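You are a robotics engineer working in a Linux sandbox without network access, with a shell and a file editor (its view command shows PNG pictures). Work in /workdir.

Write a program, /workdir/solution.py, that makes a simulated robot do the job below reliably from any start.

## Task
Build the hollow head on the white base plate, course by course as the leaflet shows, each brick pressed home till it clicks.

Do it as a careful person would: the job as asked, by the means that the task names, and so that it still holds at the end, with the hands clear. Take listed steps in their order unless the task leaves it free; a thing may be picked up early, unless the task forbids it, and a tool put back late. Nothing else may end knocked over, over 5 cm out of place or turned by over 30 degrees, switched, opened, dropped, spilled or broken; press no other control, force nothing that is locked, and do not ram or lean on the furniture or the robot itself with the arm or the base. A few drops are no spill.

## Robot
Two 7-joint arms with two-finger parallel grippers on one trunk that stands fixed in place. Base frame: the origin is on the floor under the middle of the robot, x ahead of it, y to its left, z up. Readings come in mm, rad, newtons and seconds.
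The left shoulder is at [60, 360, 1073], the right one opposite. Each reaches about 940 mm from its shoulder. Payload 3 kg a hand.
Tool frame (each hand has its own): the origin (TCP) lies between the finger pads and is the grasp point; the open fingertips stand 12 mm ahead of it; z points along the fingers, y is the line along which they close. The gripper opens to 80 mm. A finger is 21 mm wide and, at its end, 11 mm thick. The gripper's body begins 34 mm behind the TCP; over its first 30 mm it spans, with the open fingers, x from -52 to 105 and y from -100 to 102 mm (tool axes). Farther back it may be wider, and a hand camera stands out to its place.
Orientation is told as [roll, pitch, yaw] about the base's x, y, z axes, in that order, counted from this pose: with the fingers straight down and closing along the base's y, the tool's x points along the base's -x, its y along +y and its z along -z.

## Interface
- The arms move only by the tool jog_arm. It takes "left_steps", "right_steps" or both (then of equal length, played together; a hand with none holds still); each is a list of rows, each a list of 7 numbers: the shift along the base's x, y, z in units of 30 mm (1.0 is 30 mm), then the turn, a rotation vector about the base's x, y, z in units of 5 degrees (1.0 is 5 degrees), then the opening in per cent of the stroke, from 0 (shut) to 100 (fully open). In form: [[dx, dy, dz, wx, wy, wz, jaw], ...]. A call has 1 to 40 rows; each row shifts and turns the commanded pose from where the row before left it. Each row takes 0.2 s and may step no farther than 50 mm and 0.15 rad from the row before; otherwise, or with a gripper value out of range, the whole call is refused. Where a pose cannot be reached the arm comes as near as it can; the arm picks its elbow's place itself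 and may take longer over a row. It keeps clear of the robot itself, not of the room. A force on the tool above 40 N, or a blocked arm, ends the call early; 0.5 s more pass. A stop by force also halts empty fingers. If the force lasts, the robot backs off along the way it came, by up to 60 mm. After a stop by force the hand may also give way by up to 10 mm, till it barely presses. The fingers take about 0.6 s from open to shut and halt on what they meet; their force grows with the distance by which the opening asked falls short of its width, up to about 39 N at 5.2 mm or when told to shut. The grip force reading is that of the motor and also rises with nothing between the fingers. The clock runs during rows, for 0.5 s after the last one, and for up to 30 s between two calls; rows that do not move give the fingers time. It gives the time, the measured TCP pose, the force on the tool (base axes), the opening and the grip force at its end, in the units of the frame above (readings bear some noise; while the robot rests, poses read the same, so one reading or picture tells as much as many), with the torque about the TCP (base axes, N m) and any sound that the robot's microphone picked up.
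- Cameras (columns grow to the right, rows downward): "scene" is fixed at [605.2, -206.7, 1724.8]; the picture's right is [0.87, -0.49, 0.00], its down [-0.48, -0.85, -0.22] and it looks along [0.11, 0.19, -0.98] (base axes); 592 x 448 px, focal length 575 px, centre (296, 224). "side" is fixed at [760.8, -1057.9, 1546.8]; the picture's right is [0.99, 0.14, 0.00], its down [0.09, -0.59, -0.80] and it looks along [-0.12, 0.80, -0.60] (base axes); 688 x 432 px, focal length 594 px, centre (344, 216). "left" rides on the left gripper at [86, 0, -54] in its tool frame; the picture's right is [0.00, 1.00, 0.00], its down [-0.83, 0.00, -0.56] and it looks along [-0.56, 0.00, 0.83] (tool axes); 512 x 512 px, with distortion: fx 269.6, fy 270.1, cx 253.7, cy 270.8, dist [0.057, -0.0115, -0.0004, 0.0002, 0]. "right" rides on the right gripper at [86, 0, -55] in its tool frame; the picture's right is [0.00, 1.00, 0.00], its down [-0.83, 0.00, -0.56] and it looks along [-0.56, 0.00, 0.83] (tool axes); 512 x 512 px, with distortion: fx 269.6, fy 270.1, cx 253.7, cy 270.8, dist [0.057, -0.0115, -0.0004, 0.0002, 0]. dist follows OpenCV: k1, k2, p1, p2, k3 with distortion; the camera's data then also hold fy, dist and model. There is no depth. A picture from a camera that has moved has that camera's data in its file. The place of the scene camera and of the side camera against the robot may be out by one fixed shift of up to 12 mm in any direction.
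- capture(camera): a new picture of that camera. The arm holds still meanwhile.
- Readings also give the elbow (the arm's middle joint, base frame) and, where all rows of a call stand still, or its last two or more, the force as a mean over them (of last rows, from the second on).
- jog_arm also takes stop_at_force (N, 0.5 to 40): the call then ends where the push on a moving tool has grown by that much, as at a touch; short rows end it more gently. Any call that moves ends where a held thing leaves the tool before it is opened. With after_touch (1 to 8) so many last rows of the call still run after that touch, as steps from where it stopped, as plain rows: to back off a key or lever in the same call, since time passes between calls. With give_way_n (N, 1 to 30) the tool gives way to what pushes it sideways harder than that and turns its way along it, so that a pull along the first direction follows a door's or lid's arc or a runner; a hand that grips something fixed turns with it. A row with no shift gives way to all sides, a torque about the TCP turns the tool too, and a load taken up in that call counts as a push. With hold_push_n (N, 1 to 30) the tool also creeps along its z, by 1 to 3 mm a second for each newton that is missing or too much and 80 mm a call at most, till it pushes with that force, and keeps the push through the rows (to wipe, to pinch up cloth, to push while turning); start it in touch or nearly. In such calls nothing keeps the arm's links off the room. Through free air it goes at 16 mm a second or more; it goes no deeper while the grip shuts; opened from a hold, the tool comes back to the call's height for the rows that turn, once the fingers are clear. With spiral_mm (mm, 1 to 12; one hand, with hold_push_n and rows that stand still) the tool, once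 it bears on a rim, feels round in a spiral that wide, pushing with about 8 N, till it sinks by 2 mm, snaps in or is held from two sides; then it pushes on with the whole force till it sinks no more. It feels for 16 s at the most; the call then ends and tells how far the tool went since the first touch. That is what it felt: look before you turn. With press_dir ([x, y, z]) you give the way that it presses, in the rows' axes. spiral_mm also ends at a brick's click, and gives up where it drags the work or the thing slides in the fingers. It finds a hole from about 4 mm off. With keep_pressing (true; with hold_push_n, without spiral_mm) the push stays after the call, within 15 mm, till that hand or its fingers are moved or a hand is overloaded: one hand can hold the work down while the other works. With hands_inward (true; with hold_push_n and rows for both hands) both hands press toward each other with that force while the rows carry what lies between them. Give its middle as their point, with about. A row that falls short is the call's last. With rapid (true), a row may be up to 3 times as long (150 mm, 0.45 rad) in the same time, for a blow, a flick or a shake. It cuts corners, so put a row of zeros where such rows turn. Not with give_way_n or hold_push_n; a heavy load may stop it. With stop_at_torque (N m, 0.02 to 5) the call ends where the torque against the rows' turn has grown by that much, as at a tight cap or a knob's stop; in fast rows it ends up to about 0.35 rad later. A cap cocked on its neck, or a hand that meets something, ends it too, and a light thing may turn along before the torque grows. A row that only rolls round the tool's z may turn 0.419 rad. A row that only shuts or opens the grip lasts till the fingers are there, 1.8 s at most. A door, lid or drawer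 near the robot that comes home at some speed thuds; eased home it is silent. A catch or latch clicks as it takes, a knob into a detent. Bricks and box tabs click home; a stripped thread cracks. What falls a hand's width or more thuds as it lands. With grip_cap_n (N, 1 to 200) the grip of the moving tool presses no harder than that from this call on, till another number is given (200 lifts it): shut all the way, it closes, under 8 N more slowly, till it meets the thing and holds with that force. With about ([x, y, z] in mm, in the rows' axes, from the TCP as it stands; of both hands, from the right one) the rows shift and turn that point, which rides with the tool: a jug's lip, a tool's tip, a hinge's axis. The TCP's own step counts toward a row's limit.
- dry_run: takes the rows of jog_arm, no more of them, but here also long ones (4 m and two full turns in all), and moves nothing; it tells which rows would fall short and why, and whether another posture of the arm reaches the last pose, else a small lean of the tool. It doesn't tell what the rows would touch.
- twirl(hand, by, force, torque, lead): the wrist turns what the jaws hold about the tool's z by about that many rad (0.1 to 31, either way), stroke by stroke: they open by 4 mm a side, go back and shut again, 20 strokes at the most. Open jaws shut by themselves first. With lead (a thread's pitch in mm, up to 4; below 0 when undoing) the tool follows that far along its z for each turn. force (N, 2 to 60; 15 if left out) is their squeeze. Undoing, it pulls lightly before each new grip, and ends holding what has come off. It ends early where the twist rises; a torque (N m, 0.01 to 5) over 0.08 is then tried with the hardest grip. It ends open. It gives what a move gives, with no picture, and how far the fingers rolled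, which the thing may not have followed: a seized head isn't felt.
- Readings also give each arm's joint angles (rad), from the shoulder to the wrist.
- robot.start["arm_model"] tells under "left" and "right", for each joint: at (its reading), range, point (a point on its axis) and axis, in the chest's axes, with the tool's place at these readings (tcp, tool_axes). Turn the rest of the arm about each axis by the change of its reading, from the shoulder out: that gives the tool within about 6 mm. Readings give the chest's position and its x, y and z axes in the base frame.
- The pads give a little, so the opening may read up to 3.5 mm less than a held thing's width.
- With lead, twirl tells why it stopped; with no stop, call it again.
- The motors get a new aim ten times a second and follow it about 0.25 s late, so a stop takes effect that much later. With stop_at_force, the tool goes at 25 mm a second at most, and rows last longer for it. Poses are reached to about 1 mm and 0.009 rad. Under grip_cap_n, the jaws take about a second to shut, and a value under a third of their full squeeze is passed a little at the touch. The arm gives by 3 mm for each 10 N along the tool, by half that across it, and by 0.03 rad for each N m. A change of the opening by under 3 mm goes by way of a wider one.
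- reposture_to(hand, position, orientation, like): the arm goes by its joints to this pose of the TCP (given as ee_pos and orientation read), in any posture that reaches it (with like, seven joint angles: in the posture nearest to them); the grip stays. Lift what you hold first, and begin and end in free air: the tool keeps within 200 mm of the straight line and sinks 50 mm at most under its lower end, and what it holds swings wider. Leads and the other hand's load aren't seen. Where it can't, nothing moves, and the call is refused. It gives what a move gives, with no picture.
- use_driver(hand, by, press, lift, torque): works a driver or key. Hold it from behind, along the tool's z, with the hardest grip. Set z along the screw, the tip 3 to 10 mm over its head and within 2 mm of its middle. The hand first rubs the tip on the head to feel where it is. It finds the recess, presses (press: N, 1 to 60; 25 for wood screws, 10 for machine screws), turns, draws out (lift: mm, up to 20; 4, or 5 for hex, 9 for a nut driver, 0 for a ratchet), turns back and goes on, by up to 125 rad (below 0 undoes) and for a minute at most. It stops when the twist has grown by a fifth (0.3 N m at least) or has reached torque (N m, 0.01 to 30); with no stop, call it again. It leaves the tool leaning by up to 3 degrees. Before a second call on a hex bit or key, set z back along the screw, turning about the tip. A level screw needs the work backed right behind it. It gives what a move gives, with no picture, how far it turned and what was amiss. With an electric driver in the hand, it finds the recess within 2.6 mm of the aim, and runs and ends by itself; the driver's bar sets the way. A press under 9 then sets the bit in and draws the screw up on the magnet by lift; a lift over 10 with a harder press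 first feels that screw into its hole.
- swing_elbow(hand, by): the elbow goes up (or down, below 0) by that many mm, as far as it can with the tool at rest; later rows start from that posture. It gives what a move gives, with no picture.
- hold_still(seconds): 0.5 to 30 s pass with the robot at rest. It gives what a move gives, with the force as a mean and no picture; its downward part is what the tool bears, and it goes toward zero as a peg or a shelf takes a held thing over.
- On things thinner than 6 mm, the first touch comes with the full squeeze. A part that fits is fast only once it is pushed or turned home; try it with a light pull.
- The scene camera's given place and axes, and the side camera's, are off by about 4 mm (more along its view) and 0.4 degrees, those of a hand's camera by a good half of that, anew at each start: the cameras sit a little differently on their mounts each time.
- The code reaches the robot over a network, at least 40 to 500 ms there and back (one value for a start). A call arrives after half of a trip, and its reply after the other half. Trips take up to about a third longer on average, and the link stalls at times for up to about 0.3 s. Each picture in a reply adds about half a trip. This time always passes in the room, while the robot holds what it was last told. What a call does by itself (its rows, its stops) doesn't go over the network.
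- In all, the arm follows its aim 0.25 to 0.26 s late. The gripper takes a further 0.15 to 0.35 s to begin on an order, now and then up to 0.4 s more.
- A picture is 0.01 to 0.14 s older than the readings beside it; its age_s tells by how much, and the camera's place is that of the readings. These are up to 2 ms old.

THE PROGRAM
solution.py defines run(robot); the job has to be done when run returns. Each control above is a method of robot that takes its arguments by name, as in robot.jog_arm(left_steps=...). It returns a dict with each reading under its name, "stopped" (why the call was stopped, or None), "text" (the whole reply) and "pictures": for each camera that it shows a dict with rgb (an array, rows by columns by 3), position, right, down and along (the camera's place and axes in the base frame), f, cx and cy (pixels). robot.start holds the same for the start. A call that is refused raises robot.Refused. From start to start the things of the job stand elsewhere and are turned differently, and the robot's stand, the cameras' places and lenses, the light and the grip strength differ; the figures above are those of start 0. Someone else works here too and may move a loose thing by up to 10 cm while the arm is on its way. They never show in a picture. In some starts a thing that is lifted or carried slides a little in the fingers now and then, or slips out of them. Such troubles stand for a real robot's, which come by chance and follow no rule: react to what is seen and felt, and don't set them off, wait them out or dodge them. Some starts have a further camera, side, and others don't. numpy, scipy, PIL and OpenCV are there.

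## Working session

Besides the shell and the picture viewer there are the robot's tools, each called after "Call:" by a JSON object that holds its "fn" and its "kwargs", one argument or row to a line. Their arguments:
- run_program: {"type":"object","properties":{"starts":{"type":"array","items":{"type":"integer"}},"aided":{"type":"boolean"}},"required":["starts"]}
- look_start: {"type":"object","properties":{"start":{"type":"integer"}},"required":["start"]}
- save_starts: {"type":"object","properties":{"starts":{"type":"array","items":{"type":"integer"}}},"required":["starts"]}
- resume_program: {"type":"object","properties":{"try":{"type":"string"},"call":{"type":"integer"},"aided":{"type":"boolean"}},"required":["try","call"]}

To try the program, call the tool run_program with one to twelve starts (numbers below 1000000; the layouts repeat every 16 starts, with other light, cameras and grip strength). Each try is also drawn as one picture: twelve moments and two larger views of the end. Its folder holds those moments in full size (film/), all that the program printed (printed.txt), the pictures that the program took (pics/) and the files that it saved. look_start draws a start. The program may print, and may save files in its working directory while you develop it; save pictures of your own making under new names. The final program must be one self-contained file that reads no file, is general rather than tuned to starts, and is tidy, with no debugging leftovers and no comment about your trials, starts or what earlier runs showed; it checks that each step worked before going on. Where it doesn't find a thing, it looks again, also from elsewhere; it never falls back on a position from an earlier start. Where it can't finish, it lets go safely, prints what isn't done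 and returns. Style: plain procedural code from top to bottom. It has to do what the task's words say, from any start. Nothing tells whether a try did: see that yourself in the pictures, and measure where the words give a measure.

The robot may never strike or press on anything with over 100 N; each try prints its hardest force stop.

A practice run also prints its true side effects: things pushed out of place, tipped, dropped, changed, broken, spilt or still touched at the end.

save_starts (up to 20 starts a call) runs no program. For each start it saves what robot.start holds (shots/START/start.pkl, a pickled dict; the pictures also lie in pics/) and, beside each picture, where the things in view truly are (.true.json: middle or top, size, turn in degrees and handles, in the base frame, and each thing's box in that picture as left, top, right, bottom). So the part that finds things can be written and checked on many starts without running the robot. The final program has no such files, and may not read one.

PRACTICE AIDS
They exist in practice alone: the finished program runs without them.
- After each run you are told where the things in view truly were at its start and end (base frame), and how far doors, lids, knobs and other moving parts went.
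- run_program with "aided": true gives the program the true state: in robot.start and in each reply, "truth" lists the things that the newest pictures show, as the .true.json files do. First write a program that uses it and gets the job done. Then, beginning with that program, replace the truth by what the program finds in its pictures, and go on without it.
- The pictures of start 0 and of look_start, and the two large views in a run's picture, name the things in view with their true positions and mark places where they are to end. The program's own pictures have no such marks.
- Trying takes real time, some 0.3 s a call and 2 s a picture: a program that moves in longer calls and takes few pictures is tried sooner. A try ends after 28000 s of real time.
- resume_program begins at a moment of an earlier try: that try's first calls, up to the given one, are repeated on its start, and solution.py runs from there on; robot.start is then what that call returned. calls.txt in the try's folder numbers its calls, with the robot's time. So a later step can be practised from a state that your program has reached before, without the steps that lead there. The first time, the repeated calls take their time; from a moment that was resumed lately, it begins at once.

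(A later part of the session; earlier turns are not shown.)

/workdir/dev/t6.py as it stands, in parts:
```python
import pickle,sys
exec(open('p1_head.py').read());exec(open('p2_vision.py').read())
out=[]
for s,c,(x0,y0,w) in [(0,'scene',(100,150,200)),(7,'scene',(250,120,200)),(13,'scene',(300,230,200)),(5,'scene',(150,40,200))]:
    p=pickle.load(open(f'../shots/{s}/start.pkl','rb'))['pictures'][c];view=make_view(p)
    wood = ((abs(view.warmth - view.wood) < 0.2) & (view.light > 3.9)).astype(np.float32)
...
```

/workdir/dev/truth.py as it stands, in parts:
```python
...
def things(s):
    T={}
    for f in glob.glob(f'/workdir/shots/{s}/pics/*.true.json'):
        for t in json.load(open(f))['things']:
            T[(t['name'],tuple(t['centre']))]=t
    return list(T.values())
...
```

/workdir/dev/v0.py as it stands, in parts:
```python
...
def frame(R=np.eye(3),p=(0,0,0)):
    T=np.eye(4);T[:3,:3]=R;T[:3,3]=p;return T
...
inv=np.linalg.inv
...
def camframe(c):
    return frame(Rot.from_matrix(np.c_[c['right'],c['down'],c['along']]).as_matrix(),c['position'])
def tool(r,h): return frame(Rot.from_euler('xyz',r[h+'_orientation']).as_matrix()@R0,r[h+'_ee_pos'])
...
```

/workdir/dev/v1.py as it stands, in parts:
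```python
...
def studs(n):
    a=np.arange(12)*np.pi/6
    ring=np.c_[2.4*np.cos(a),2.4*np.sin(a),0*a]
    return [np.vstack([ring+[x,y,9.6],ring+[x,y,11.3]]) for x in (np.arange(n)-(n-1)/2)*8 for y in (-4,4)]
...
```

View /workdir/view/a.png

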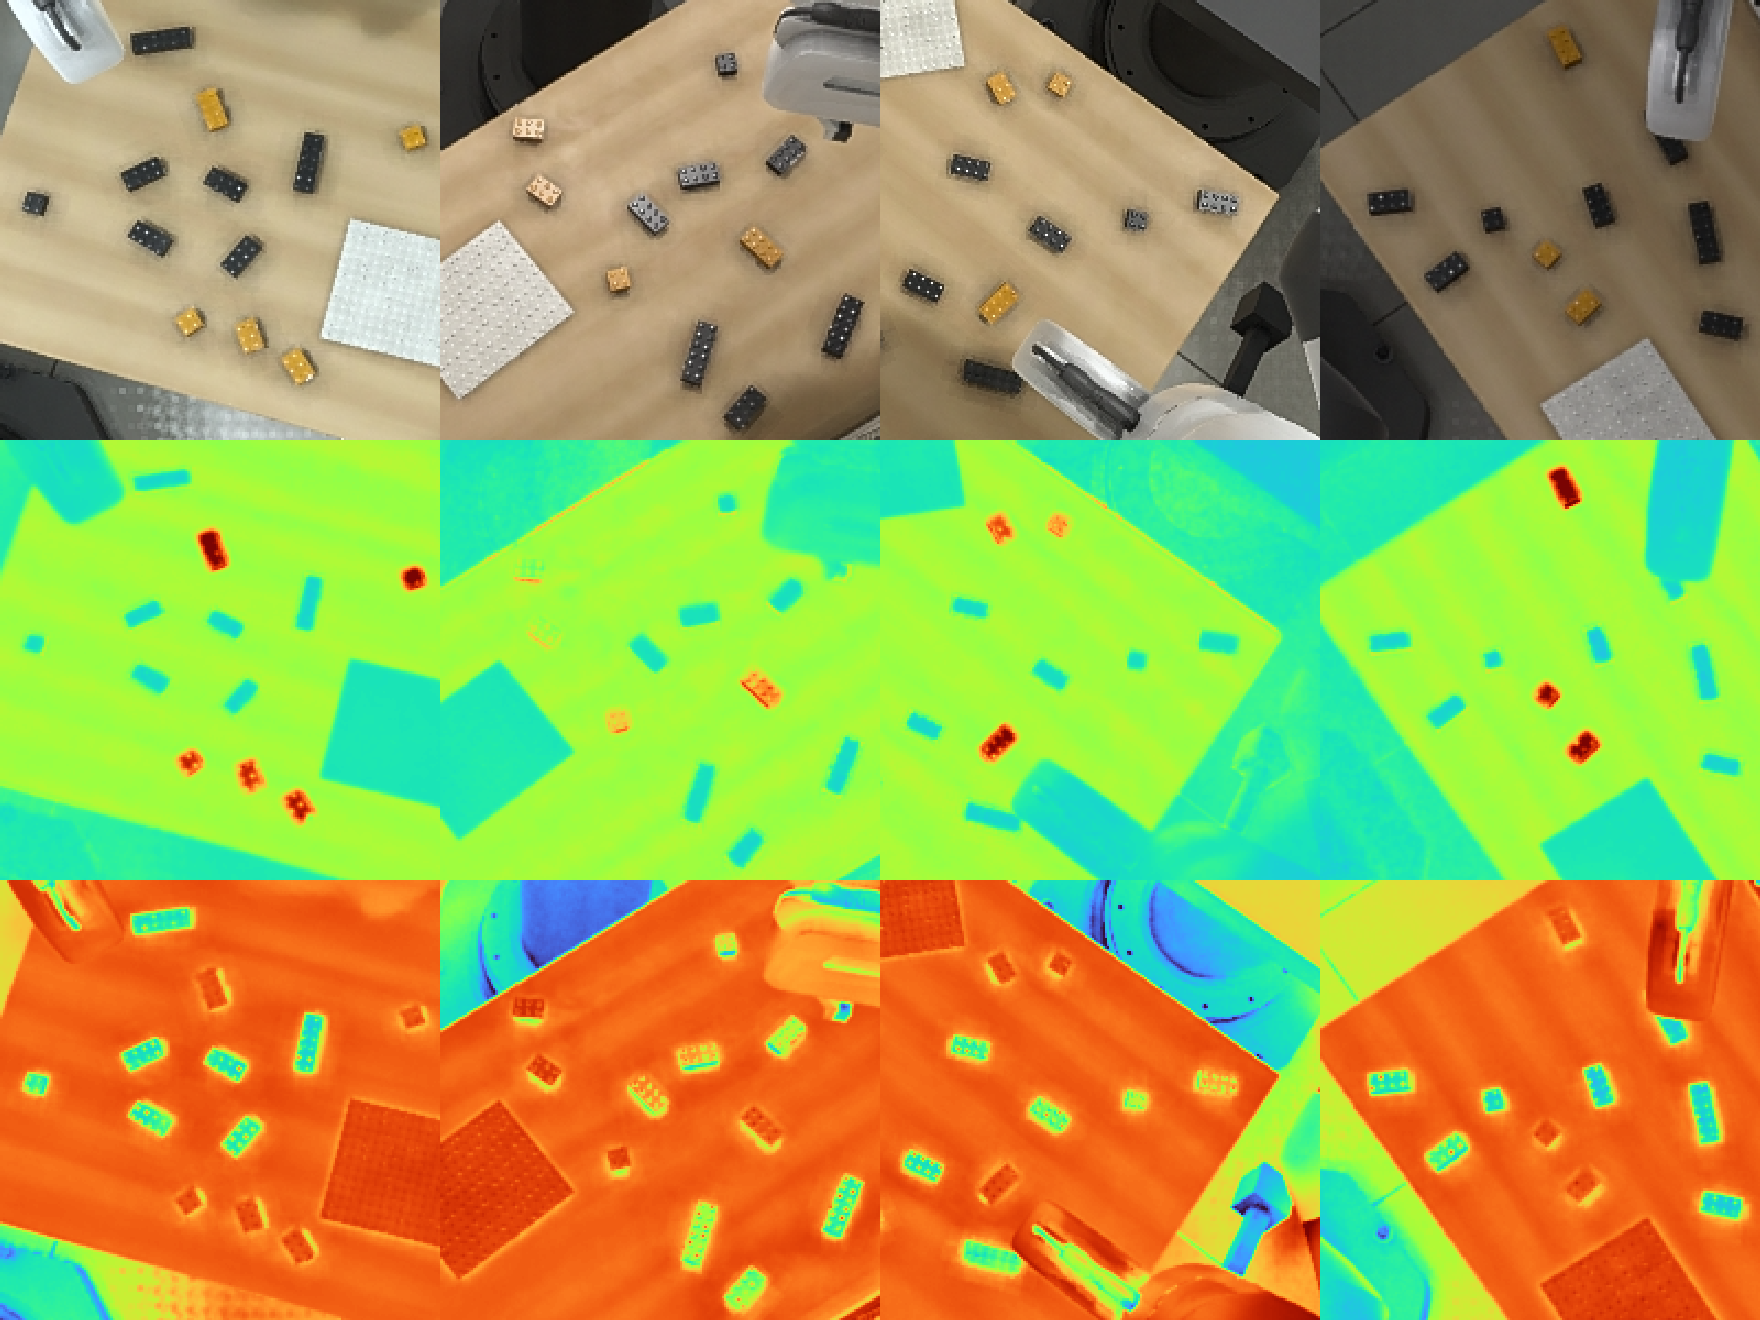

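```bash
cd /workdir/dev; mkdir -p old; cp p1_head.py p2_vision.py old/
cat > p1_head.py <<'E'
"""Builds the hollow brick head of the leaflet on the white base plate.

The arm nearer to the plate builds. It calibrates its camera on the plate, picks each brick,
measures brick and plate in one picture, sets the brick on its studs and presses till it clicks.
Bricks that it cannot take as they lie are first brought to a free spot by either arm.

Lengths are in mm and angles in rad. Poses are 4 x 4 matrices, in the base frame unless told
otherwise. A brick's origin is the middle of its underside, the plate's the middle of its top face.
A hand's origin is its TCP, with z back along the fingers, y across them and the camera toward -x.
"""
import itertools
from types import SimpleNamespace

import cv2
import numpy as np
from numpy.linalg import inv, norm
from scipy.ndimage import binary_fill_holes, gaussian_filter1d
from scipy.optimize import least_squares
from scipy.spatial.transform import Rotation

PITCH, COURSE, STUD, STUD_RADIUS = 8.0, 9.6, 1.7, 2.4
PLATE_HALF, PLATE_THICK = np.array([55.9, 47.9]), 3.2
LEAFLET_WIDE, LEAFLET_HIGH, LEAFLET_LEAN = 420.0, 297.0, np.radians(60)
HANDS = ("left", "right")
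FINGERTIP, STROKE = 12.0, 80.0
WRIST_BACK, WRIST_ASIDE, ARM_LONG, ARM_SHORT = 207.0, 88.0, 714.0, 205.0
WRIST_MIDDLE, WRIST_PLAY = {"left": -np.pi / 4, "right": np.pi / 4}, np.radians(150)
CRUISE = 75.0                       # height of the TCP over the table on the way
LOW_GRIP, HIGH_GRIP = 15.5, 18.6    # heights of the TCP over a held brick's underside
CLOSE_GRAIN = 0.9                   # mm a pixel, up to which a brick counts as seen from close by

# The leaflet's steps: step, colour, length in studs, course, middle in studs from the plate's
# middle (x to the right, y to the back), direction in degrees, and how far from its middle in that
# direction the brick is gripped, so that the fingers miss the bricks beside it.
PLAN = [SimpleNamespace(**dict(zip(("step", "colour", "length", "course", "x", "y", "way", "grip"), row))) for row in (
    (2, "yellow", 4, 0, 0, -3, 0, 0), (2, "black", 4, 0, 0, 3, 0, 0),
    (3, "black", 4, 0, -3, 0, 90, 0), (3, "black", 4, 0, 3, 0, 90, 0),
    (4, "black", 6, 1, -1, -3, 0, 6), (4, "black", 6, 1, 1, 3, 0, -6),
    (5, "black", 6, 1, -3, 1, 90, -8), (5, "black", 6, 1, 3, -1, 90, 8),
    (6, "black", 4, 2, 0, 3, 0, 0), (6, "black", 4, 2, -3, 0, 90, 0), (6, "black", 4, 2, 3, 0, 90, 0),
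    (7, "yellow", 2, 2, -2, -3, 90, -4), (7, "yellow", 2, 2, 2, -3, 90, -4), (7, "black", 2, 2, 0, -3, 0, 0),
    (8, "black", 4, 3, 0, -3, 0, 0), (8, "black", 4, 3, 0, 3, 0, 0),
    (9, "yellow", 3, 3, -3.5, 0, 0, 0), (9, "yellow", 3, 3, 3.5, 0, 0, 0))]


class Trouble(Exception):
    """A step went wrong in a way that the program cannot mend."""


# ---------------------------------------------------------------- geometry

def pose(position=(0, 0, 0), turn=(0, 0, 0)):
    matrix = np.eye(4)
    matrix[:3, :3] = cv2.Rodrigues(np.array(turn, float))[0]
    matrix[:3, 3] = position
    return matrix


def level(x, y, z, yaw=0.0):
    return pose((x, y, z), (0, 0, yaw))


def raised(matrix, by):
    return pose((0, 0, by)) @ matrix


def twist(six):
    return pose(six[:3], six[3:6])


def turn_of(matrix):
    return Rotation.from_matrix(matrix[:3, :3]).as_rotvec()


def yaw_of(matrix):
    return np.arctan2(-matrix[0, 1], matrix[1, 1])


def apart(first, second):
    return norm(first[:2, 3] - second[:2, 3])


def wrapped(angle, period=2 * np.pi):
    return (angle + period / 2) % period - period / 2


def put(matrix, points):
    return np.asarray(points, float) @ matrix[:3, :3].T + matrix[:3, 3]


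def box(low, high):
    return np.array(list(itertools.product(*zip(low, high))), float)


def grid(*axes):
    return np.stack(np.meshgrid(*axes, indexing="ij"), -1).reshape(-1, len(axes)).astype(float)


def brick_half(length):
    return np.array([length * PITCH / 2 - 0.1, PITCH - 0.1])


def brick_corners(length):
    """Corners of the convex hull of a brick with its studs."""
    half = brick_half(length)
    return np.vstack([box((*-half, 0), (*half, COURSE)), box((*-half + 2.2, COURSE), (*half - 2.2, COURSE + STUD))])


def seat_of(part):
    """Where a part of the plan belongs, in the plate's frame."""
    return level(part.x * PITCH, part.y * PITCH, part.course * COURSE, np.radians(part.way))


def built_solids(parts, plate):
    return [put(plate @ seat_of(part), brick_corners(part.length)) for part in parts]


def plate_solid(plate):
    return put(plate, box((*-PLATE_HALF, -PLATE_THICK), (*PLATE_HALF, STUD)))


def leaflet_solid(leaflet):
    back, up = LEAFLET_HIGH * np.cos(LEAFLET_LEAN), LEAFLET_HIGH * np.sin(LEAFLET_LEAN)
    section = ((-6, 0), (back - 6, up + 6), (2 * back, 0))
    return put(leaflet, [(side * (LEAFLET_WIDE / 2 + 6), y, z) for side in (-1, 1) for y, z in section])


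def finger_solids(opening):
    solids = []
    for side in (-1, 1):
        solids.append(box((-9, side * opening / 2, 1 - FINGERTIP), (9, side * (opening / 2 + 13), 6)))
        solids.append(box((-11, side * (opening / 2 + 3), 4), (11, side * (opening / 2 + 28), 40)))
    return solids


E
cat > p2_vision.py <<'E'
# ---------------------------------------------------------------- pictures

def make_view(picture):
    """A picture with its camera's pose, its lens and the maps that the searches share."""
    camera = pose(picture["position"])
    camera[:3, :3] = Rotation.from_matrix(np.c_[picture["right"], picture["down"], picture["along"]]).as_matrix()
    lens = np.r_[picture["f"], picture.get("fy", picture["f"]), picture["cx"], picture["cy"],
                 picture.get("dist", np.zeros(5))]
    rgb = np.asarray(picture["rgb"], np.float32)
    soft = np.log(cv2.GaussianBlur(rgb, (0, 0), 0.6) + 8)
    warmth = soft[..., 0] - soft[..., 2]
    counts, edges = np.histogram(warmth[soft[..., 0] > 4.2], bins=65, range=(0, 1.3))
    wood = edges[np.argmax(gaussian_filter1d(counts * (edges[:-1] - 0.2).clip(0), 4))]
    return SimpleNamespace(camera=camera, lens=lens, blue=rgb[..., 2].copy(), warmth=warmth, light=soft[..., 0],
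                           wood=wood, fingers=[])


def lens_map(lens, points):
    """Pixels of points given in the camera's axes."""
    fx, fy, cx, cy, k1, k2, p1, p2, k3 = lens
    depth = np.maximum(points[..., 2], 1.0)
    x, y = (points[..., 0] / depth).clip(-1.6, 1.6), (points[..., 1] / depth).clip(-1.6, 1.6)
    r2 = x * x + y * y
    gain = 1 + r2 * (k1 + r2 * (k2 + r2 * k3))
    return np.stack([cx + fx * (x * gain + 2 * p1 * x * y + p2 * (r2 + 2 * x * x)),
                     cy + fy * (y * gain + p1 * (r2 + 2 * y * y) + 2 * p2 * x * y)], -1)


def project(view, points):
    return lens_map(view.lens, put(inv(view.camera), points))


def on_level(view, pixels, z):
    """Where the rays through pixels meet the level plane at height z."""
    fx, fy, cx, cy = view.lens[:4]
    matrix = np.array([[fx, 0, cx], [0, fy, cy], [0, 0, 1]])
    flat = cv2.undistortPoints(np.asarray(pixels, float).reshape(-1, 1, 2), matrix, view.lens[4:])[:, 0]
    rays = np.c_[flat, np.ones(len(flat))] @ view.camera[:3, :3].T
    return view.camera[:3, 3] + rays * ((z - view.camera[2, 3]) / np.minimum(rays[:, 2:], -1e-3))


def grain_at(view, place):
    """The size of a pixel at a place."""
    return norm(place[:3, 3] - view.camera[:3, 3]) / view.lens[0]


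def sample(image, pixels, method=cv2.INTER_LINEAR):
    """The image's values at pixels, 0 outside it."""
    pixels = np.asarray(pixels, np.float32)
    return cv2.remap(image, pixels.reshape(-1, pixels.shape[-2], 2), None, method).reshape(pixels.shape[:-1])


def open_part(view, solids=(), margin=0):
    """1 for the pixels that neither these solids nor the camera's own fingers hide, else 0."""
    mask = np.ones(view.warmth.shape, np.uint8)
    for corners in list(solids) + view.fingers:
        outline = cv2.convexHull((project(view, corners) * 16).round().astype(np.int32))
        cv2.fillConvexPoly(mask, outline, 0, shift=4)
    return cv2.erode(mask, np.ones((2 * margin + 1, 2 * margin + 1)), borderValue=0).astype(np.float32)


def whiteness(view):
    """About 1 on white things, 0 on wood and on dark things."""
    wood = abs(view.warmth - view.wood) < 0.15
    bright = view.light > np.median(view.light[wood]) - 0.7 if wood.any() else True
    return (((view.wood - view.warmth - 0.1) / 0.2).clip(0, 1) * bright).astype(np.float32)


def search_plate(view, heights, solids=()):
    """Rough pose of the plate, as a white rectangle on a ground that is not white, or None."""
    white, seen = whiteness(view), open_part(view, solids)
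    cell = 3.0
    xs, ys, near = np.arange(100, 1000, cell), np.arange(-800, 800, cell), np.arange(-32, 33) * cell
    stamps = []
    for yaw in np.radians(np.arange(0, 180, 4)):
        local = put(level(0, 0, 0, -yaw), grid(near, near, [0]))[:, :2]
        beyond = (abs(local) - PLATE_HALF).max(1).reshape(len(near), -1)
        inner, outer = (beyond < -1) & (beyond > -12), (beyond > 1) & (beyond < 12)
        stamps.append((yaw, (inner / inner.sum() - outer / outer.sum()).astype(np.float32)))
    best, found = 0.55, None
    for z in heights:
        pixels = project(view, grid(xs, ys, [z])).reshape(len(xs), len(ys), 2)
        top = (sample(white, pixels) - 0.5) * sample(seen, pixels)
        for yaw, stamp in stamps:
            _, score, _, (j, i) = cv2.minMaxLoc(cv2.matchTemplate(top, stamp, cv2.TM_CCORR))
            if score > best:
                best, found = score, level(xs[i + 32], ys[j + 32], z, yaw)
    return found


def search_leaflet(views, plate):
    """Pose of the middle of the leaflet's foot (x along it, y into the leaflet), or None."""
    slope = np.array([0, np.cos(LEAFLET_LEAN), np.sin(LEAFLET_LEAN)])
    across, up = np.linspace(-0.47, 0.47, 12) * LEAFLET_WIDE, np.linspace(0.08, 0.9, 6) * LEAFLET_HIGH

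    def rim(margin):
        points = [(a, -margin) for a in across] + [(s * (LEAFLET_WIDE / 2 + margin), b) for s in (-1, 1) for b in up]
        return np.array([(a, 0, -1) + b * slope for a, b in points])

    def stands(trials, points):
        cos, sin = np.cos(trials[:, :1]), np.sin(trials[:, :1])
        x, y = points[:, 0] + trials[:, 1:2], points[:, 1] + trials[:, 2:3]
        return np.stack([cos * x - sin * y, sin * x + cos * y, points[:, 2] + 0 * x], -1) + plate[:3, 3]

    maps = [(view, cv2.morphologyEx(whiteness(view), cv2.MORPH_CLOSE, np.ones((5, 5))),
             (abs(view.warmth - view.wood) < 0.25).astype(np.float32)) for view in views]
    trials = grid(np.radians(np.arange(0, 360, 5)), np.arange(-400, 401, 30), np.arange(40, 460, 15))
    for margin, step in ((16, 1.0), (10, 0.4), (6, 0.2), (5, 0.1)):
        score = np.zeros(len(trials))
        for view, white, wood in maps:
            for part in np.array_split(np.arange(len(trials)), len(trials) // 20000 + 1):
                score[part] += (sample(white, project(view, stands(trials[part], rim(-margin))))
                                * sample(wood, project(view, stands(trials[part], rim(margin))))).mean(1)
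        best = trials[np.argsort(-score)[:6]]
        nearby = np.linspace(-1, 1, 7) * step
        trials = (best[:, None] + grid(nearby * 0.07, nearby * 30, nearby * 15)).reshape(-1, 3)
    if score.max() < 0.4:
        return None
    return level(*stands(best[:1], np.array([[0, 0, -PLATE_THICK]]))[0, 0], best[0, 0])


def fit_outline(view, outline, corners, middle):
    """Slides and turns a convex thing on its level till it fills an outline; gives pose and misfit in pixels."""
    angles = np.arange(32) * np.pi / 16
    ways = np.c_[np.cos(angles), np.sin(angles)]
    reach = (outline @ ways.T).max(0) + 0.3
    yaws = np.radians(np.arange(0, 180, 6))
    for spread in (6, 3, 0):
        shapes = np.array([put(level(*middle, yaw), corners) for yaw in yaws])
        gaps = reach - (project(view, shapes) @ ways.T).max(1)
        here, *beside = project(view, middle + np.array([(0, 0, 0), (1, 0, 0), (0, 1, 0)]))
        effects = np.c_[ways @ (beside - here).T, np.ones(len(ways))]
        cures = np.linalg.lstsq(effects, gaps.T, rcond=None)[0].T
        cures[:, 2] = cures[:, 2].clip(-1.0, 0.7)
        misfits = np.sqrt(((gaps - cures @ effects.T) ** 2).mean(1))
        best = misfits.argmin()
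        middle, yaw = middle + (*cures[best, :2], 0), yaws[best]
        yaws = yaw + np.radians(np.linspace(-spread, spread, 9))
    return level(*middle, yaw), misfits[best]


def search_bricks(view, table, solids=()):
    """The bricks that lie on bare wood in a picture."""
    seen, inside = open_part(view, solids) > 0, open_part(view, solids, 1) > 0
    wood = ((abs(view.warmth - view.wood) < 0.2) & (view.light > 3.9) & seen).astype(np.float32)
    weight = cv2.GaussianBlur(wood, (0, 0), 12) + 1e-4
    warmer = view.warmth - (cv2.GaussianBlur(view.warmth * wood, (0, 0), 12) + 1e-4 * view.wood) / weight
    lighter = view.light - (cv2.GaussianBlur(view.light * wood, (0, 0), 12) + 1e-4 * 5) / weight
    masks = {"black": (warmer < -0.25) | ((lighter < -0.85) & (warmer < 0.25)),
             "yellow": (warmer > 0.27) & (lighter > -1.1)}
    bricks = []
    for colour, mask in masks.items():
        mask = binary_fill_holes(cv2.morphologyEx((mask & seen).astype(np.uint8), cv2.MORPH_CLOSE, np.ones((3, 3))))
        mask = cv2.morphologyEx(mask.astype(np.uint8), cv2.MORPH_OPEN, np.ones((3, 3)))
        count, labels, stats, _ = cv2.connectedComponentsWithStats(mask)
        for label in range(1, count):
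            if not 25 < stats[label, cv2.CC_STAT_AREA] < 30000:
                continue
            blob = (labels == label).astype(np.uint8)
            outline = cv2.convexHull(cv2.findNonZero(blob))[:, 0].astype(np.float32)
            spots = on_level(view, outline, table + COURSE / 2)
            middle, sides, _ = cv2.minAreaRect(spots[:, :2].astype(np.float32))
            ring = cv2.dilate(blob, np.ones((11, 11))) > cv2.dilate(blob, np.ones((5, 5)))
            if (min(sides) < 9 or max(sides) > 90 or not inside[blob > 0].all()
                    or np.mean(abs(warmer[ring]) < 0.25) < 0.6 or blob.sum() < 0.75 * cv2.contourArea(outline)):
                continue
            fits = []
            for length in sorted({part.length for part in PLAN if part.colour == colour}):
                place, misfit = fit_outline(view, outline, brick_corners(length), np.r_[middle, table])
                fits.append(SimpleNamespace(colour=colour, length=length, pose=place, misfit=misfit,
                                            grain=grain_at(view, place)))
            brick = min(fits, key=lambda fit: fit.misfit)
            if brick.misfit < 2.0 and brick.grain < 2.6:
                bricks.append(brick)
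    return bricks


def find_edges(view, image, seen, marks, ridges, reach):
    """Looks across each mark for a step down in the image, or for a dark line where ridges says so.

    A mark is a point, a point beside it along the edge and one on the edge's dark side. Gives the pixels
    found, the directions across the edges, and which marks are in sight and which were found.
    """
    middle, along, outside = np.moveaxis(project(view, marks), 1, 0)
    along = (along - middle) / norm(along - middle, axis=1, keepdims=True)
    across = np.c_[along[:, 1], -along[:, 0]]
    across *= np.sign((across * (outside - middle)).sum(1, keepdims=True))
    steps = np.arange(-reach - 3, reach + 3.01, 0.25)
    lines = middle[:, None] + across[:, None] * steps[:, None]
    values = sum(sample(image, lines + side * along[:, None], cv2.INTER_CUBIC) for side in (-1, 0, 1)) / 3
    strength = np.where(ridges[:, None], 16 * gaussian_filter1d(values, 4, order=2),
                        -4 * gaussian_filter1d(values, 3, order=1)) / (values.mean(1, keepdims=True) + 10)
    peak = strength[:, 12:-12].argmax(1) + 12
    before, top, after = (strength[np.arange(len(peak)), peak + shift] for shift in (-1, 0, 1))
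    offset = steps[peak] + 0.125 * (before - after) / np.minimum(before - 2 * top + after, -1e-9)
    pixels = middle + across * offset[:, None]
    in_sight = np.minimum(sample(seen, middle), sample(seen, pixels)) > 0.99
    return pixels, across, in_sight, in_sight & (top > np.maximum(before, after)) & (top > 0.02)


def plate_marks(eye):
    """Marks on the plate's four sides (kinds 0 to 3) and on the shaded flanks of its studs (kind 4)."""
    marks, kinds = [], []
    for kind, (axis, side) in enumerate(itertools.product((0, 1), (-1, 1))):
        along, out = np.eye(3)[axis], side * np.eye(3)[1 - axis]
        for length in np.arange(2 - PLATE_HALF[axis], PLATE_HALF[axis] - 1, 2):
            point = length * along + PLATE_HALF[1 - axis] * out
            marks.append((point, point + 0.1 * along, point + 0.1 * out))
            kinds.append(kind)
    for stud in grid(np.arange(-6.5, 7) * PITCH, np.arange(-5.5, 6) * PITCH, [STUD / 2]):
        for angle in np.arctan2(eye[1] - stud[1], eye[0] - stud[0]) + np.radians((-50, 0, 50)):
            out = np.array([np.cos(angle), np.sin(angle), 0])
            point = stud + STUD_RADIUS * out
            marks.append((point, point + 0.1 * np.array([-out[1], out[0], 0]), point + 0.1 * out))
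            kinds.append(4)
    return np.array(marks), np.array(kinds)


def fit_plate(view, start, slack, built=(), solids=()):
    """Exact pose of the plate and the edges that gave it, or None. slack tells how far each freedom is in doubt."""
    change = np.zeros(6)
    for reach in (14, 6, 2.5, 1.5):
        place = start @ twist(change)
        marks, kinds = plate_marks(put(inv(place), view.camera[:3, 3]))
        seen = open_part(view, built_solids(built, place) + list(solids), 5)
        pixels, across, in_sight, found = find_edges(view, view.blue, seen, put(place, marks), kinds == 4, reach)
        found &= (kinds < 4) | (reach < 2)
        if found.sum() < 30:
            return None

        def misfit(trial):
            gaps = ((project(view, put(start @ twist(trial), marks[:, 0])) - pixels) * across).sum(1)
            return np.r_[gaps[found], 0.3 * trial / slack]

        change = least_squares(misfit, change, loss="cauchy", f_scale=max(0.25, reach / 6), x_scale=slack).x
    good = found.copy()
    good[found] = abs(misfit(change)[:-6]) < 0.8
    shares = [good[kinds == kind].sum() / max(in_sight[kinds == kind].sum(), 12) for kind in range(5)]
    print("   plate", change[:3], change[3:] * 1e3, np.array(shares), good.sum(), misfit(change)[:-6][good[found]].std().round(2))  #DBG
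    if sorted(shares[:4])[1] < 0.4 or shares[4] < 0.3:
        return None
    return SimpleNamespace(pose=start @ twist(change), points=marks[good, 0], pixels=pixels[good],
                           across=across[good], studs=kinds[good] == 4)


def brick_ends(view, place, length):
    """How far along itself a held brick lies from a pose, by its near lower edge and by its far studs, or None."""
    end = brick_half(length)[0]
    near = [((-end, y, 0), (-end, y + 0.1, 0), (0.1 - end, y, 0)) for y in np.linspace(-5, 5, 9)]
    rim = end - PITCH / 2 + 0.1 + STUD_RADIUS
    far = [((rim, y, COURSE + STUD), (rim, y + 0.1, COURSE + STUD), (rim - 0.1, y, COURSE + STUD))
           for y in (-4.3, -4, -3.7, 3.7, 4, 4.3)]
    shifts = []
    for marks in (near, far):
        marks = put(place, marks)
        pixels, _, _, found = find_edges(view, view.blue, np.ones_like(view.blue), marks, np.zeros(len(marks), bool), 8)
        along = ((on_level(view, pixels, marks[0, 0, 2]) - marks[:, 0]) @ place[:3, 0])[found]
        if len(along) < len(marks) / 2 or np.median(abs(along - np.median(along))) > 0.25:
            return None
        shifts.append(np.median(along))
    return np.array(shifts)


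E
cat > t5.py <<'E'
import pickle,sys,time,json
exec(open('p1_head.py').read());exec(open('p2_vision.py').read())
from truth import things
np.set_printoptions(linewidth=200,suppress=True,precision=1)
for s in map(int,sys.argv[1:]):
    d=pickle.load(open(f'../shots/{s}/start.pkl','rb'));T=things(s)
    pl=[t for t in T if 'plate' in t['name']][0];W=level(*pl['centre'][:2],743.2,np.radians(pl['yaw']))
    V={c:make_view(p) for c,p in d['pictures'].items()}
    for h in HANDS:
        H=pose(d[h+'_ee_pos']);V[h].fingers=[put(H,f) for f in finger_solids(80)]
    Lf=search_leaflet([V['scene']],W)
    print(s)
    for c in ('scene','left','right'):
        t=time.time();B=search_bricks(V[c],740,[leaflet_solid(Lf)]);out=[];good=0;err=[]
        for b in B:
            m=min(T,key=lambda t:norm(t['centre'][:2]-b.pose[:2,3]));e=norm(m['centre'][:2]-b.pose[:2,3])
            if e<20 and b.colour in m['name'] and m['size'][0]==8*b.length: good+=1;err.append((e,abs(np.degrees(wrapped(yaw_of(b.pose)-np.radians(m['yaw']),np.pi/(2 if b.length==2 else 1)))),b.misfit))
            else: out.append(f"{b.colour[0]}{b.length} {m['name'] if e<20 else ''} {b.misfit:.1f} g{b.grain:.1f}")
        print('   ',c,good,np.max(err,0) if err else '',out,round(time.time()-t,1))
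        if c=='scene':
            im=d['pictures'][c]['rgb'].copy()
            for b in B: cv2.polylines(im,[cv2.convexHull(project(V[c],put(b.pose,brick_corners(b.length))).round().astype('i'))],True,(255,0,0))
            cv2.polylines(im,[cv2.convexHull(project(V[c],leaflet_solid(Lf)).round().astype('i'))],True,(0,0,255))
            cv2.imwrite(f'../view/det{s}.png',im[...,::-1])
E
python3 t5.py $(seq 0 15)
```

```text
0
    scene 15 [ 9.5 15.5  1.1] ['b4  1.1 g1.8', 'y3  0.6 g1.7', 'y3  0.5 g1.7'] 0.4
    left 12 [ 4.6 10.7  2. ] ['b4  1.2 g1.4', 'y3  0.4 g1.5', 'y3  0.7 g1.6'] 0.4
    right 9 [4.4 4.3 1.2] ['b4  1.2 g1.4', 'b4  1.9 g1.4', 'b4  1.4 g1.6', 'b4  1.5 g1.7', 'y3  0.5 g1.6', 'y3  0.2 g1.6', 'y2  1.9 g1.4'] 0.4
1
    scene 15 [ 5.7 21.2  0.8] ['b2  1.1 g2.3', 'y3  0.6 g2.2', 'y2  0.5 g2.2'] 0.3
    left 9 [ 4.1 22.2  1.2] ['b4  1.4 g1.6', 'b4 black two-by-six brick 0.9 g2.2', 'b2 black two-by-four brick 0.8 g2.1', 'b4 black two-by-six brick 0.8 g2.2', 'y3  0.4 g1.8', 'y3  0.3 g1.8'] 0.3
    right 8 [ 3.  11.7  1.1] [] 0.2
2
    scene 15 [12.  43.3  1.2] ['b4  1.1 g2.1', 'y3  0.5 g2.2', 'y3  0.6 g2.1'] 0.3
    left 12 [ 4.5 20.2  1.7] ['b4  1.5 g1.2', 'y3  0.5 g1.4', 'y3  0.3 g1.6'] 0.2
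    right 3 [3.3 7.8 1.6] ['b4  1.5 g1.3', 'b4  1.2 g1.5', 'b4  1.5 g1.5', 'b6  1.4 g1.6', 'b2  1.6 g1.6', 'b4 black two-by-six brick 1.0 g1.8', 'b2 black two-by-four brick 1.1 g1.7', 'b4  0.9 g1.8', 'b2 black two-by-four brick 1.2 g2.0'] 0.4
3
    scene 14 [ 8.3 14.5  1. ] ['b4  0.9 g1.8', 'y3  0.4 g1.8', 'y3  0.5 g1.8'] 0.2
    left 5 [1.6 5.5 1.1] [] 0.1
    right 7 [8.9 2.2 1.5] [] 0.1
4
    scene 15 [12.7 26.   1.2] ['b4  0.6 g2.0', 'b4  1.5 g1.9', 'y3  0.4 g1.9', 'y3  0.5 g1.9'] 0.3
    left 11 [3.  9.  1.4] ['b2 black two-by-four brick 1.0 g2.2', 'y3  0.5 g1.5', 'y3  0.6 g1.6'] 0.3
    right 7 [4.2 6.7 1.3] [] 0.2
5
    scene 14 [ 6.6 10.   1.2] ['b4  0.7 g1.8', 'y3  0.4 g1.7', 'y3  0.5 g1.7'] 0.4
    left 8 [6.6 2.3 1.1] ['y3  0.4 g1.2', 'y3  0.5 g1.3'] 0.3
    right 8 [4.3 4.3 1.1] [] 0.2
6
    scene 15 [10.8 19.   1. ] ['b4  1.0 g2.1', 'b4  1.5 g2.0', 'b4  1.3 g1.9', 'y3  0.2 g2.1', 'y3  0.5 g2.0'] 0.5
    left 6 [5.1 6.3 1.8] ['y3  0.5 g1.1', 'y3  0.6 g1.1'] 0.3
    right 10 [3.6 8.  1.2] [] 0.3
7
    scene 13 [ 8.  41.8  1.2] ['b2  0.6 g1.9', 'b4  0.4 g1.8', 'b2 black two-by-four brick 1.2 g1.7'] 0.3
    left 8 [4.2 8.2 1.8] ['b4  1.4 g1.2', 'b4 black two-by-six brick 1.1 g1.8', 'y3  0.5 g1.4'] 0.2
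    right 6 [2.2 4.8 1.3] [] 0.2
8
    scene 15 [7.8 3.8 0.7] ['b4  0.7 g1.9', 'y3  0.4 g1.8', 'y3  0.5 g1.8'] 0.4
    left 15 [ 2.6 25.3  1. ] ['b4  0.8 g1.3', 'y3  0.3 g1.5', 'y3  0.7 g1.7'] 0.4
    right 5 [ 2.8 16.3  1.3] ['b2 black two-by-four brick 1.3 g1.6', 'b2 black two-by-four brick 1.3 g1.9', 'y3  0.4 g1.6'] 0.2
9
    scene 15 [9.2 4.2 1.1] ['b4  0.7 g1.8', 'y3  0.4 g1.8', 'y3  0.3 g1.8'] 0.4
    left 15 [ 4.2 13.5  1.4] ['y3  0.3 g1.6', 'y3  0.4 g1.5'] 0.4
    right 8 [ 5.1 18.7  1.2] ['b2 black two-by-four brick 0.9 g2.0', 'y3  0.6 g1.6', 'y3  0.5 g2.0'] 0.3
10
    scene 14 [ 2.5 21.2  1.3] ['b4  1.3 g1.7', 'b4 black two-by-six brick 1.5 g1.6', 'y3  0.5 g1.7', 'y3  0.4 g1.6'] 0.4
    left 14 [ 4.9 20.3  1.1] ['b4  0.9 g1.5', 'b2 black two-by-four brick 0.8 g2.3', 'y3  0.3 g1.6', 'y3  0.3 g2.0'] 0.4
    right 7 [4.6 8.5 1. ] [] 0.2
11
    scene 14 [13.9  3.7  0.7] ['b2 black two-by-four brick 0.6 g2.3', 'b4  1.1 g1.7', 'y3  0.3 g1.9', 'y3  0.4 g1.8'] 0.4
    left 11 [ 6.7 19.   1.5] ['b2 black two-by-four brick 1.0 g2.3', 'y3  0.4 g1.4', 'y3  0.5 g1.4'] 0.3
    right 7 [4.3 6.8 1.2] ['b2  1.8 g1.5'] 0.2
12
    scene 13 [13.1  8.7  0.9] ['b2  1.3 g2.0', 'y3  0.4 g2.2', 'y3  0.5 g2.1'] 0.2
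    left 10 [ 6.7 19.3  1.5] ['y3  0.3 g1.7'] 0.2
    right 7 [4.9 6.3 1.5] ['y3  0.5 g2.0'] 0.1
13
    scene 10 [19.8 32.5  0.8] ['b4  0.7 g2.0', 'b2  0.4 g1.9', 'y3  0.4 g1.9', 'y2  0.5 g1.9', 'y3  0.6 g1.9', 'y4  0.6 g1.9'] 0.3
    left 6 [2.  0.8 1.7] [] 0.1
    right 7 [5.  2.7 1.4] ['y3  0.7 g1.7'] 0.1
14
    scene 15 [15.4  9.3  1.1] ['b4  1.0 g1.7', 'y3  0.4 g1.8', 'y3  0.6 g1.7'] 0.3
    left 9 [3.5 5.5 1.7] ['b2 black two-by-four brick 0.9 g2.0', 'y3  0.6 g1.3', 'y3  0.7 g1.4'] 0.2
    right 7 [3.6 4.3 1. ] [] 0.1
15
    scene 15 [15.   6.   0.8] ['b4  0.4 g2.0', 'y3  0.4 g1.9', 'y3  0.5 g1.9'] 0.2
    left 12 [3.6 9.5 1.4] ['b4  1.4 g1.4', 'b4 black two-by-six brick 1.2 g2.0', 'y3  0.4 g1.4', 'y3  0.3 g1.7'] 0.2
    right 6 [4.1 3.  0.8] [] 0.1
```

```bash
cd /workdir/dev; cat > t6.py <<'E'
import pickle,sys
exec(open('p1_head.py').read());exec(open('p2_vision.py').read())
out=[]
for s,c,(x0,y0,w) in [(0,'left',(200,20,200)),(7,'left',(250,20,200)),(13,'right',(150,0,250)),(5,'left',(250,40,200))]:
    p=pickle.load(open(f'../shots/{s}/start.pkl','rb'))['pictures'][c];view=make_view(p)
    wood = ((abs(view.warmth - view.wood) < 0.2) & (view.light > 3.9)).astype(np.float32)
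    weight = cv2.GaussianBlur(wood, (0, 0), 12) + 1e-4
    warmer = view.warmth - (cv2.GaussianBlur(view.warmth * wood, (0, 0), 12) + 1e-4 * view.wood) / weight
    lighter = view.light - (cv2.GaussianBlur(view.light * wood, (0, 0), 12) + 1e-4 * 5) / weight
    g=lambda a:cv2.applyColorMap(a.clip(0,255).astype('u1'),cv2.COLORMAP_TURBO)
    m=((warmer < -0.25) | ((lighter < -0.85) & (warmer < 0.25)))*255
    out.append(np.vstack([cv2.resize(i[y0:y0+w,x0:x0+w],(440,440),interpolation=cv2.INTER_NEAREST) for i in (p['rgb'][...,::-1],g(m),g(200+lighter*100))]))
cv2.imwrite('../view/a.png',np.hstack(out))
E
python3 t6.py
```

```text
(no output)
```

View /workdir/view/a.png

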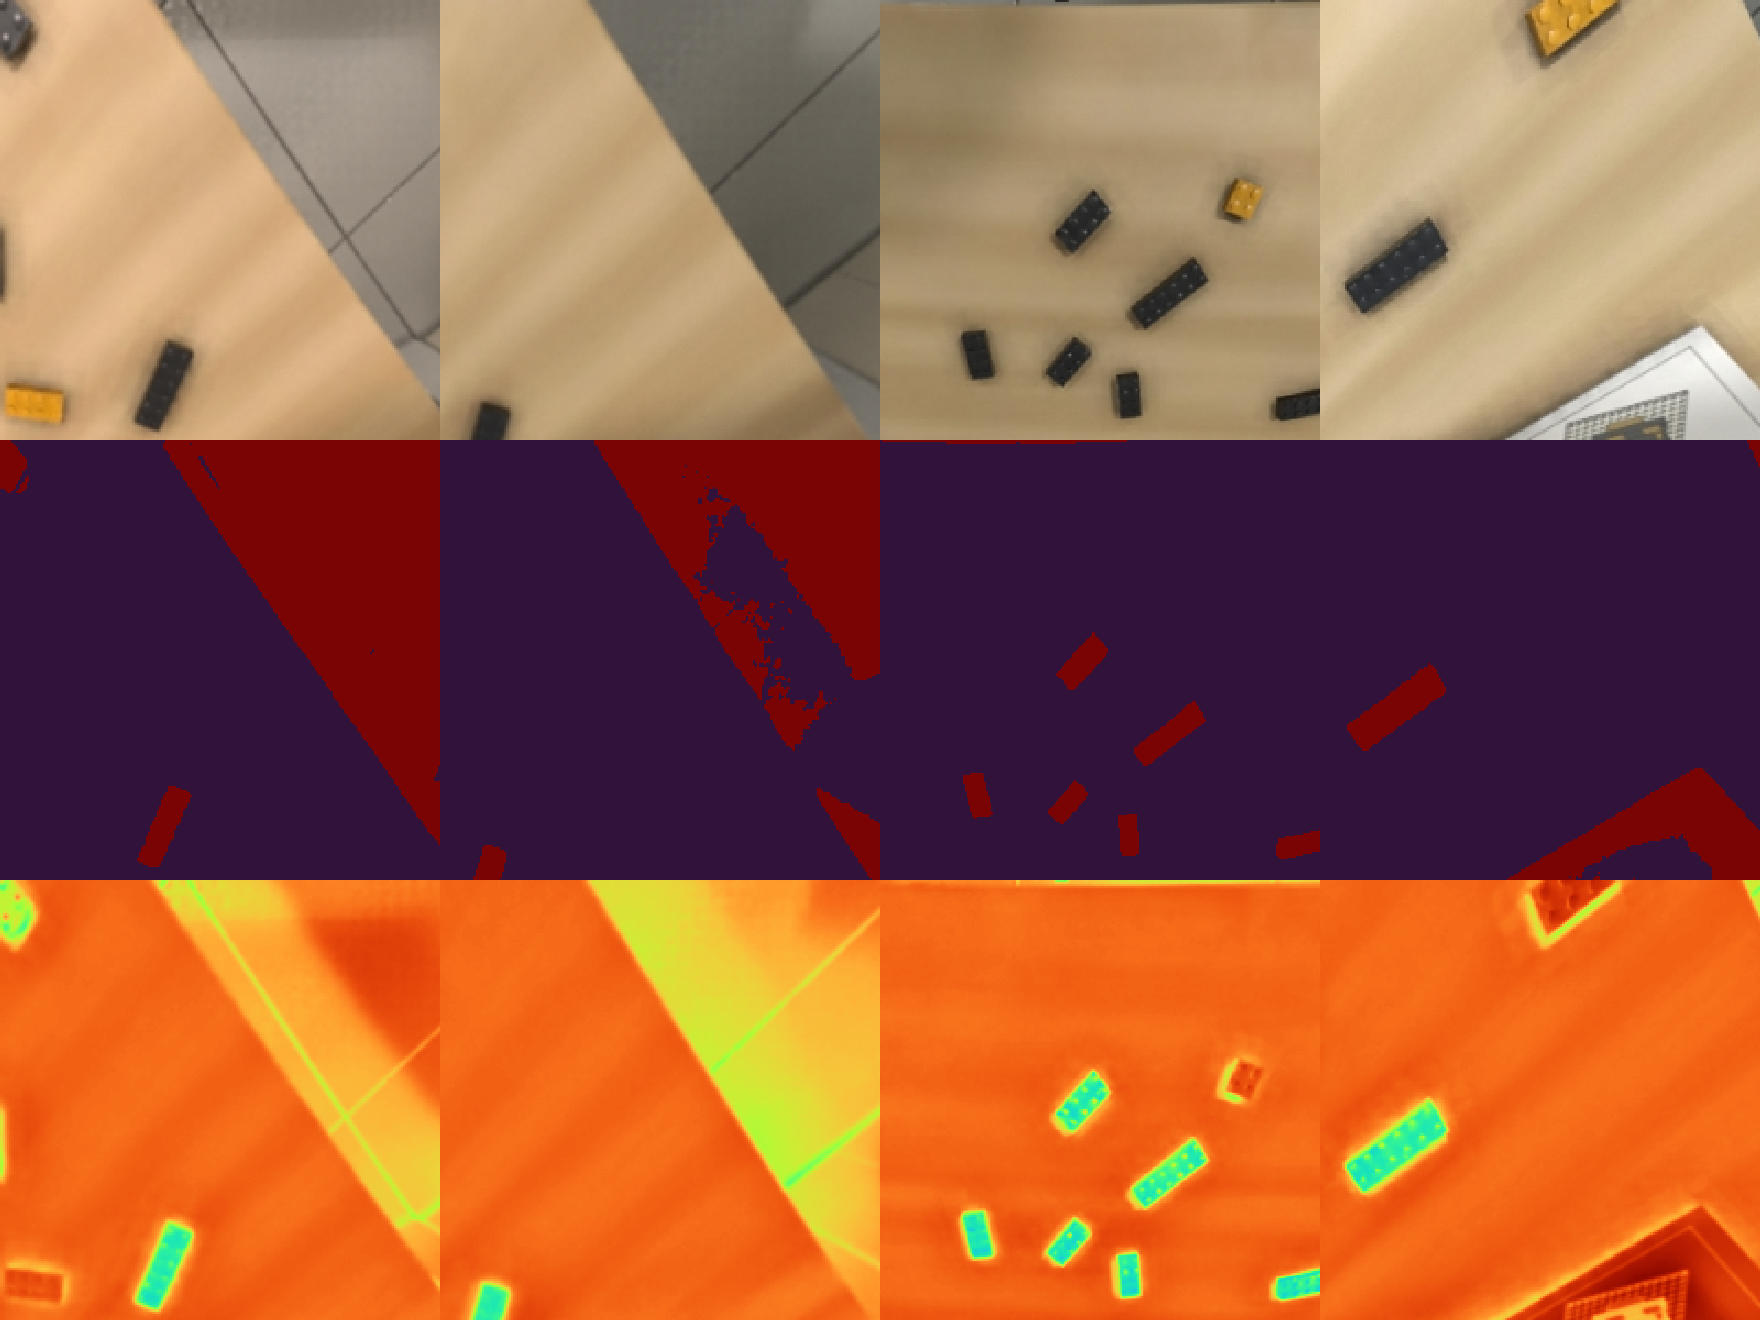

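```bash
cd /workdir/dev; python3 - <<'E'
s=open('p2_vision.py').read()
s=s.replace("def fit_outline(view, outline, corners, middle):","def fit_outline(view, outline, rim, corners, middle):")
s=s.replace('''till it fills an outline; gives pose and misfit in pixels."""''','''till it fills an outline that lacks a rim of so many pixels.

    Gives its pose and the misfit in pixels.
    """''')
s=s.replace("reach = (outline @ ways.T).max(0) + 0.3","reach = (outline @ ways.T).max(0) + rim")
s=s.replace(".clip(-1.0, 0.7)",".clip(-0.7, 0.7)")
s=s.replace('''    masks = {"black": (warmer < -0.25) | ((lighter < -0.85) & (warmer < 0.25)),
             "yellow": (warmer > 0.27) & (lighter > -1.1)}
    bricks = []
    for colour, mask in masks.items():
''','''    bricks = []
    for colour, rim, mask in (("black", 1.5, (warmer < -0.25) | ((lighter < -0.85) & (warmer < 0.25))),
                              ("yellow", 0.4, (warmer > 0.27) & (lighter > -1.1))):
''')
s=s.replace("fit_outline(view, outline, brick_corners","fit_outline(view, outline, rim, brick_corners")
open('p2_vision.py','w').write(s)
s=open('p1_head.py').read()
s=s.replace("[(side * (LEAFLET_WIDE / 2 + 6), y, z) for side in (-1, 1) for y, z in section])","[(x, y, z) for x in np.linspace(-1, 1, 15) * (LEAFLET_WIDE / 2 + 6) for y, z in section])")
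s=s.replace("section = ((-6, 0), (back - 6, up + 6), (2 * back, 0))","section = [*np.linspace((-6, 0), (back - 6, up + 6), 8), (2 * back, 0)]")
open('p1_head.py','w').write(s)
E
python3 t5.py $(seq 0 15)
```

```text
0
    scene 15 [ 9.5 15.5  0.6] ['b4  0.6 g1.8', 'y3  0.6 g1.7', 'y3  0.5 g1.7'] 0.4
    left 12 [4.6 7.8 1.4] ['b4  0.6 g1.4', 'y3  0.4 g1.5', 'y3  0.7 g1.6'] 0.3
    right 9 [4.4 4.3 0.7] ['b4  1.2 g1.4', 'b4  1.9 g1.4', 'b2  1.4 g1.4', 'b4  1.4 g1.6', 'b4  1.0 g1.7', 'y3  0.5 g1.6', 'y3  0.2 g1.6'] 0.3
1
    scene 15 [ 5.7 21.2  0.6] ['b4  0.6 g2.3', 'y3  0.6 g2.2', 'y2  0.5 g2.2'] 0.3
    left 12 [ 5.2 22.2  0.6] ['b4  0.7 g1.6', 'y3  0.4 g1.8', 'y3  0.3 g1.8'] 0.3
    right 8 [ 3.  11.7  0.7] [] 0.2
2
    scene 15 [12.  44.8  0.6] ['b4  0.4 g2.1', 'y3  0.5 g2.2', 'y3  0.6 g2.1'] 0.4
    left 12 [ 4.5 20.   0.9] ['b4  0.6 g1.2', 'y3  0.5 g1.4', 'y3  0.3 g1.6'] 0.4
    right 6 [3.5 7.8 0.9] ['b4  1.1 g1.5', 'b4  1.1 g1.5', 'b6  1.3 g1.6', 'b4  1.5 g1.6', 'b4  0.9 g1.8'] 0.4
3
    scene 14 [ 8.3 14.5  0.6] ['b4  0.5 g1.8', 'y3  0.4 g1.8', 'y3  0.5 g1.8'] 0.4
    left 5 [1.6 6.3 1. ] [] 0.2
    right 7 [8.9 4.  0.7] [] 0.2
4
    scene 15 [12.7 32.   0.7] ['b4  0.5 g2.0', 'b6  1.1 g1.9', 'y3  0.4 g1.9', 'y3  0.5 g1.9'] 0.3
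    left 12 [3.8 6.8 0.8] ['y3  0.5 g1.5', 'y3  0.6 g1.6'] 0.2
    right 7 [4.2 6.7 0.6] [] 0.2
5
    scene 14 [6.6 9.3 0.6] ['b4  0.4 g1.8', 'y3  0.4 g1.7', 'y3  0.5 g1.7'] 0.4
    left 8 [6.6 1.7 0.7] ['y3  0.4 g1.2', 'y3  0.5 g1.3'] 0.3
    right 8 [4.3 4.3 0.6] [] 0.2
6
    scene 15 [10.8 19.   0.6] ['b4  0.5 g2.1', 'b4  0.9 g2.0', 'b4  1.4 g1.9', 'y3  0.2 g2.1', 'y3  0.5 g2.0'] 0.4
    left 7 [5.1 3.3 1.3] ['y3  0.5 g1.1', 'y3  0.6 g1.1'] 0.3
    right 10 [3.6 8.  0.7] [] 0.3
7
    scene 14 [ 8.  41.8  0.8] ['b2  0.4 g1.9', 'b4  0.3 g1.8'] 0.4
    left 9 [4.8 8.2 1.2] ['b4  0.9 g1.2', 'y3  0.5 g1.4'] 0.3
    right 6 [2.2 4.8 0.8] [] 0.2
8
    scene 15 [7.8 3.8 0.6] ['b4  0.5 g1.9', 'y3  0.4 g1.8', 'y3  0.5 g1.8'] 0.4
    left 15 [ 2.6 25.3  0.7] ['b4  0.4 g1.3', 'y3  0.3 g1.5', 'y3  0.7 g1.7'] 0.3
    right 7 [ 2.8 16.3  0.6] ['y3  0.4 g1.6'] 0.2
9
    scene 15 [9.2 4.2 0.6] ['b4  0.4 g1.8', 'y3  0.4 g1.8', 'y3  0.3 g1.8'] 0.3
    left 15 [4.2 6.8 0.7] ['y3  0.3 g1.6', 'y3  0.4 g1.5'] 0.3
    right 9 [ 5.1 18.7  0.6] ['y3  0.6 g1.6', 'y3  0.5 g2.0'] 0.2
10
    scene 15 [ 2.5 21.2  0.9] ['b4  0.6 g1.7', 'y3  0.5 g1.7', 'y3  0.4 g1.6'] 0.3
    left 15 [ 4.9 27.   0.7] ['b4  0.5 g1.5', 'y3  0.3 g1.6', 'y3  0.3 g2.0'] 0.3
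    right 7 [4.6 8.5 0.7] [] 0.1
11
    scene 15 [14.8  5.2  0.5] ['b4  0.5 g1.7', 'y3  0.3 g1.9', 'y3  0.4 g1.8'] 0.4
    left 12 [7.3 7.5 0.8] ['y3  0.4 g1.4', 'y3  0.5 g1.4'] 0.4
    right 7 [4.3 6.8 0.6] ['b2  1.5 g1.5'] 0.2
12
    scene 13 [13.1  8.7  0.6] ['b4  0.7 g2.0', 'y3  0.4 g2.2', 'y3  0.5 g2.1'] 0.4
    left 11 [ 6.7 19.3  1.3] ['y3  0.3 g1.7'] 0.3
    right 7 [4.9 6.3 0.8] ['y3  0.5 g2.0'] 0.2
13
    scene 10 [19.8 32.5  0.7] ['b4  0.4 g2.0', 'b2  0.3 g1.9', 'y3  0.4 g1.9', 'y2  0.5 g1.9', 'y3  0.6 g1.9', 'y4  0.6 g1.9'] 0.4
    left 6 [2. 2. 1.] [] 0.2
    right 7 [5.  2.7 0.7] ['y3  0.7 g1.7'] 0.2
14
    scene 15 [15.4  9.3  0.7] ['b4  0.6 g1.7', 'y3  0.4 g1.8', 'y3  0.6 g1.7'] 0.4
    left 10 [3.5 5.5 1.3] ['y3  0.6 g1.3', 'y3  0.7 g1.4'] 0.3
    right 7 [3.6 4.3 0.6] [] 0.2
15
    scene 15 [15.   6.7  0.6] ['b4  0.3 g2.0', 'y3  0.4 g1.9', 'y3  0.5 g1.9'] 0.3
    left 13 [3.6 7.3 0.8] ['b4  0.8 g1.4', 'y3  0.4 g1.4', 'y3  0.3 g1.7'] 0.4
    right 6 [4.1 3.8 0.6] [] 0.2
```

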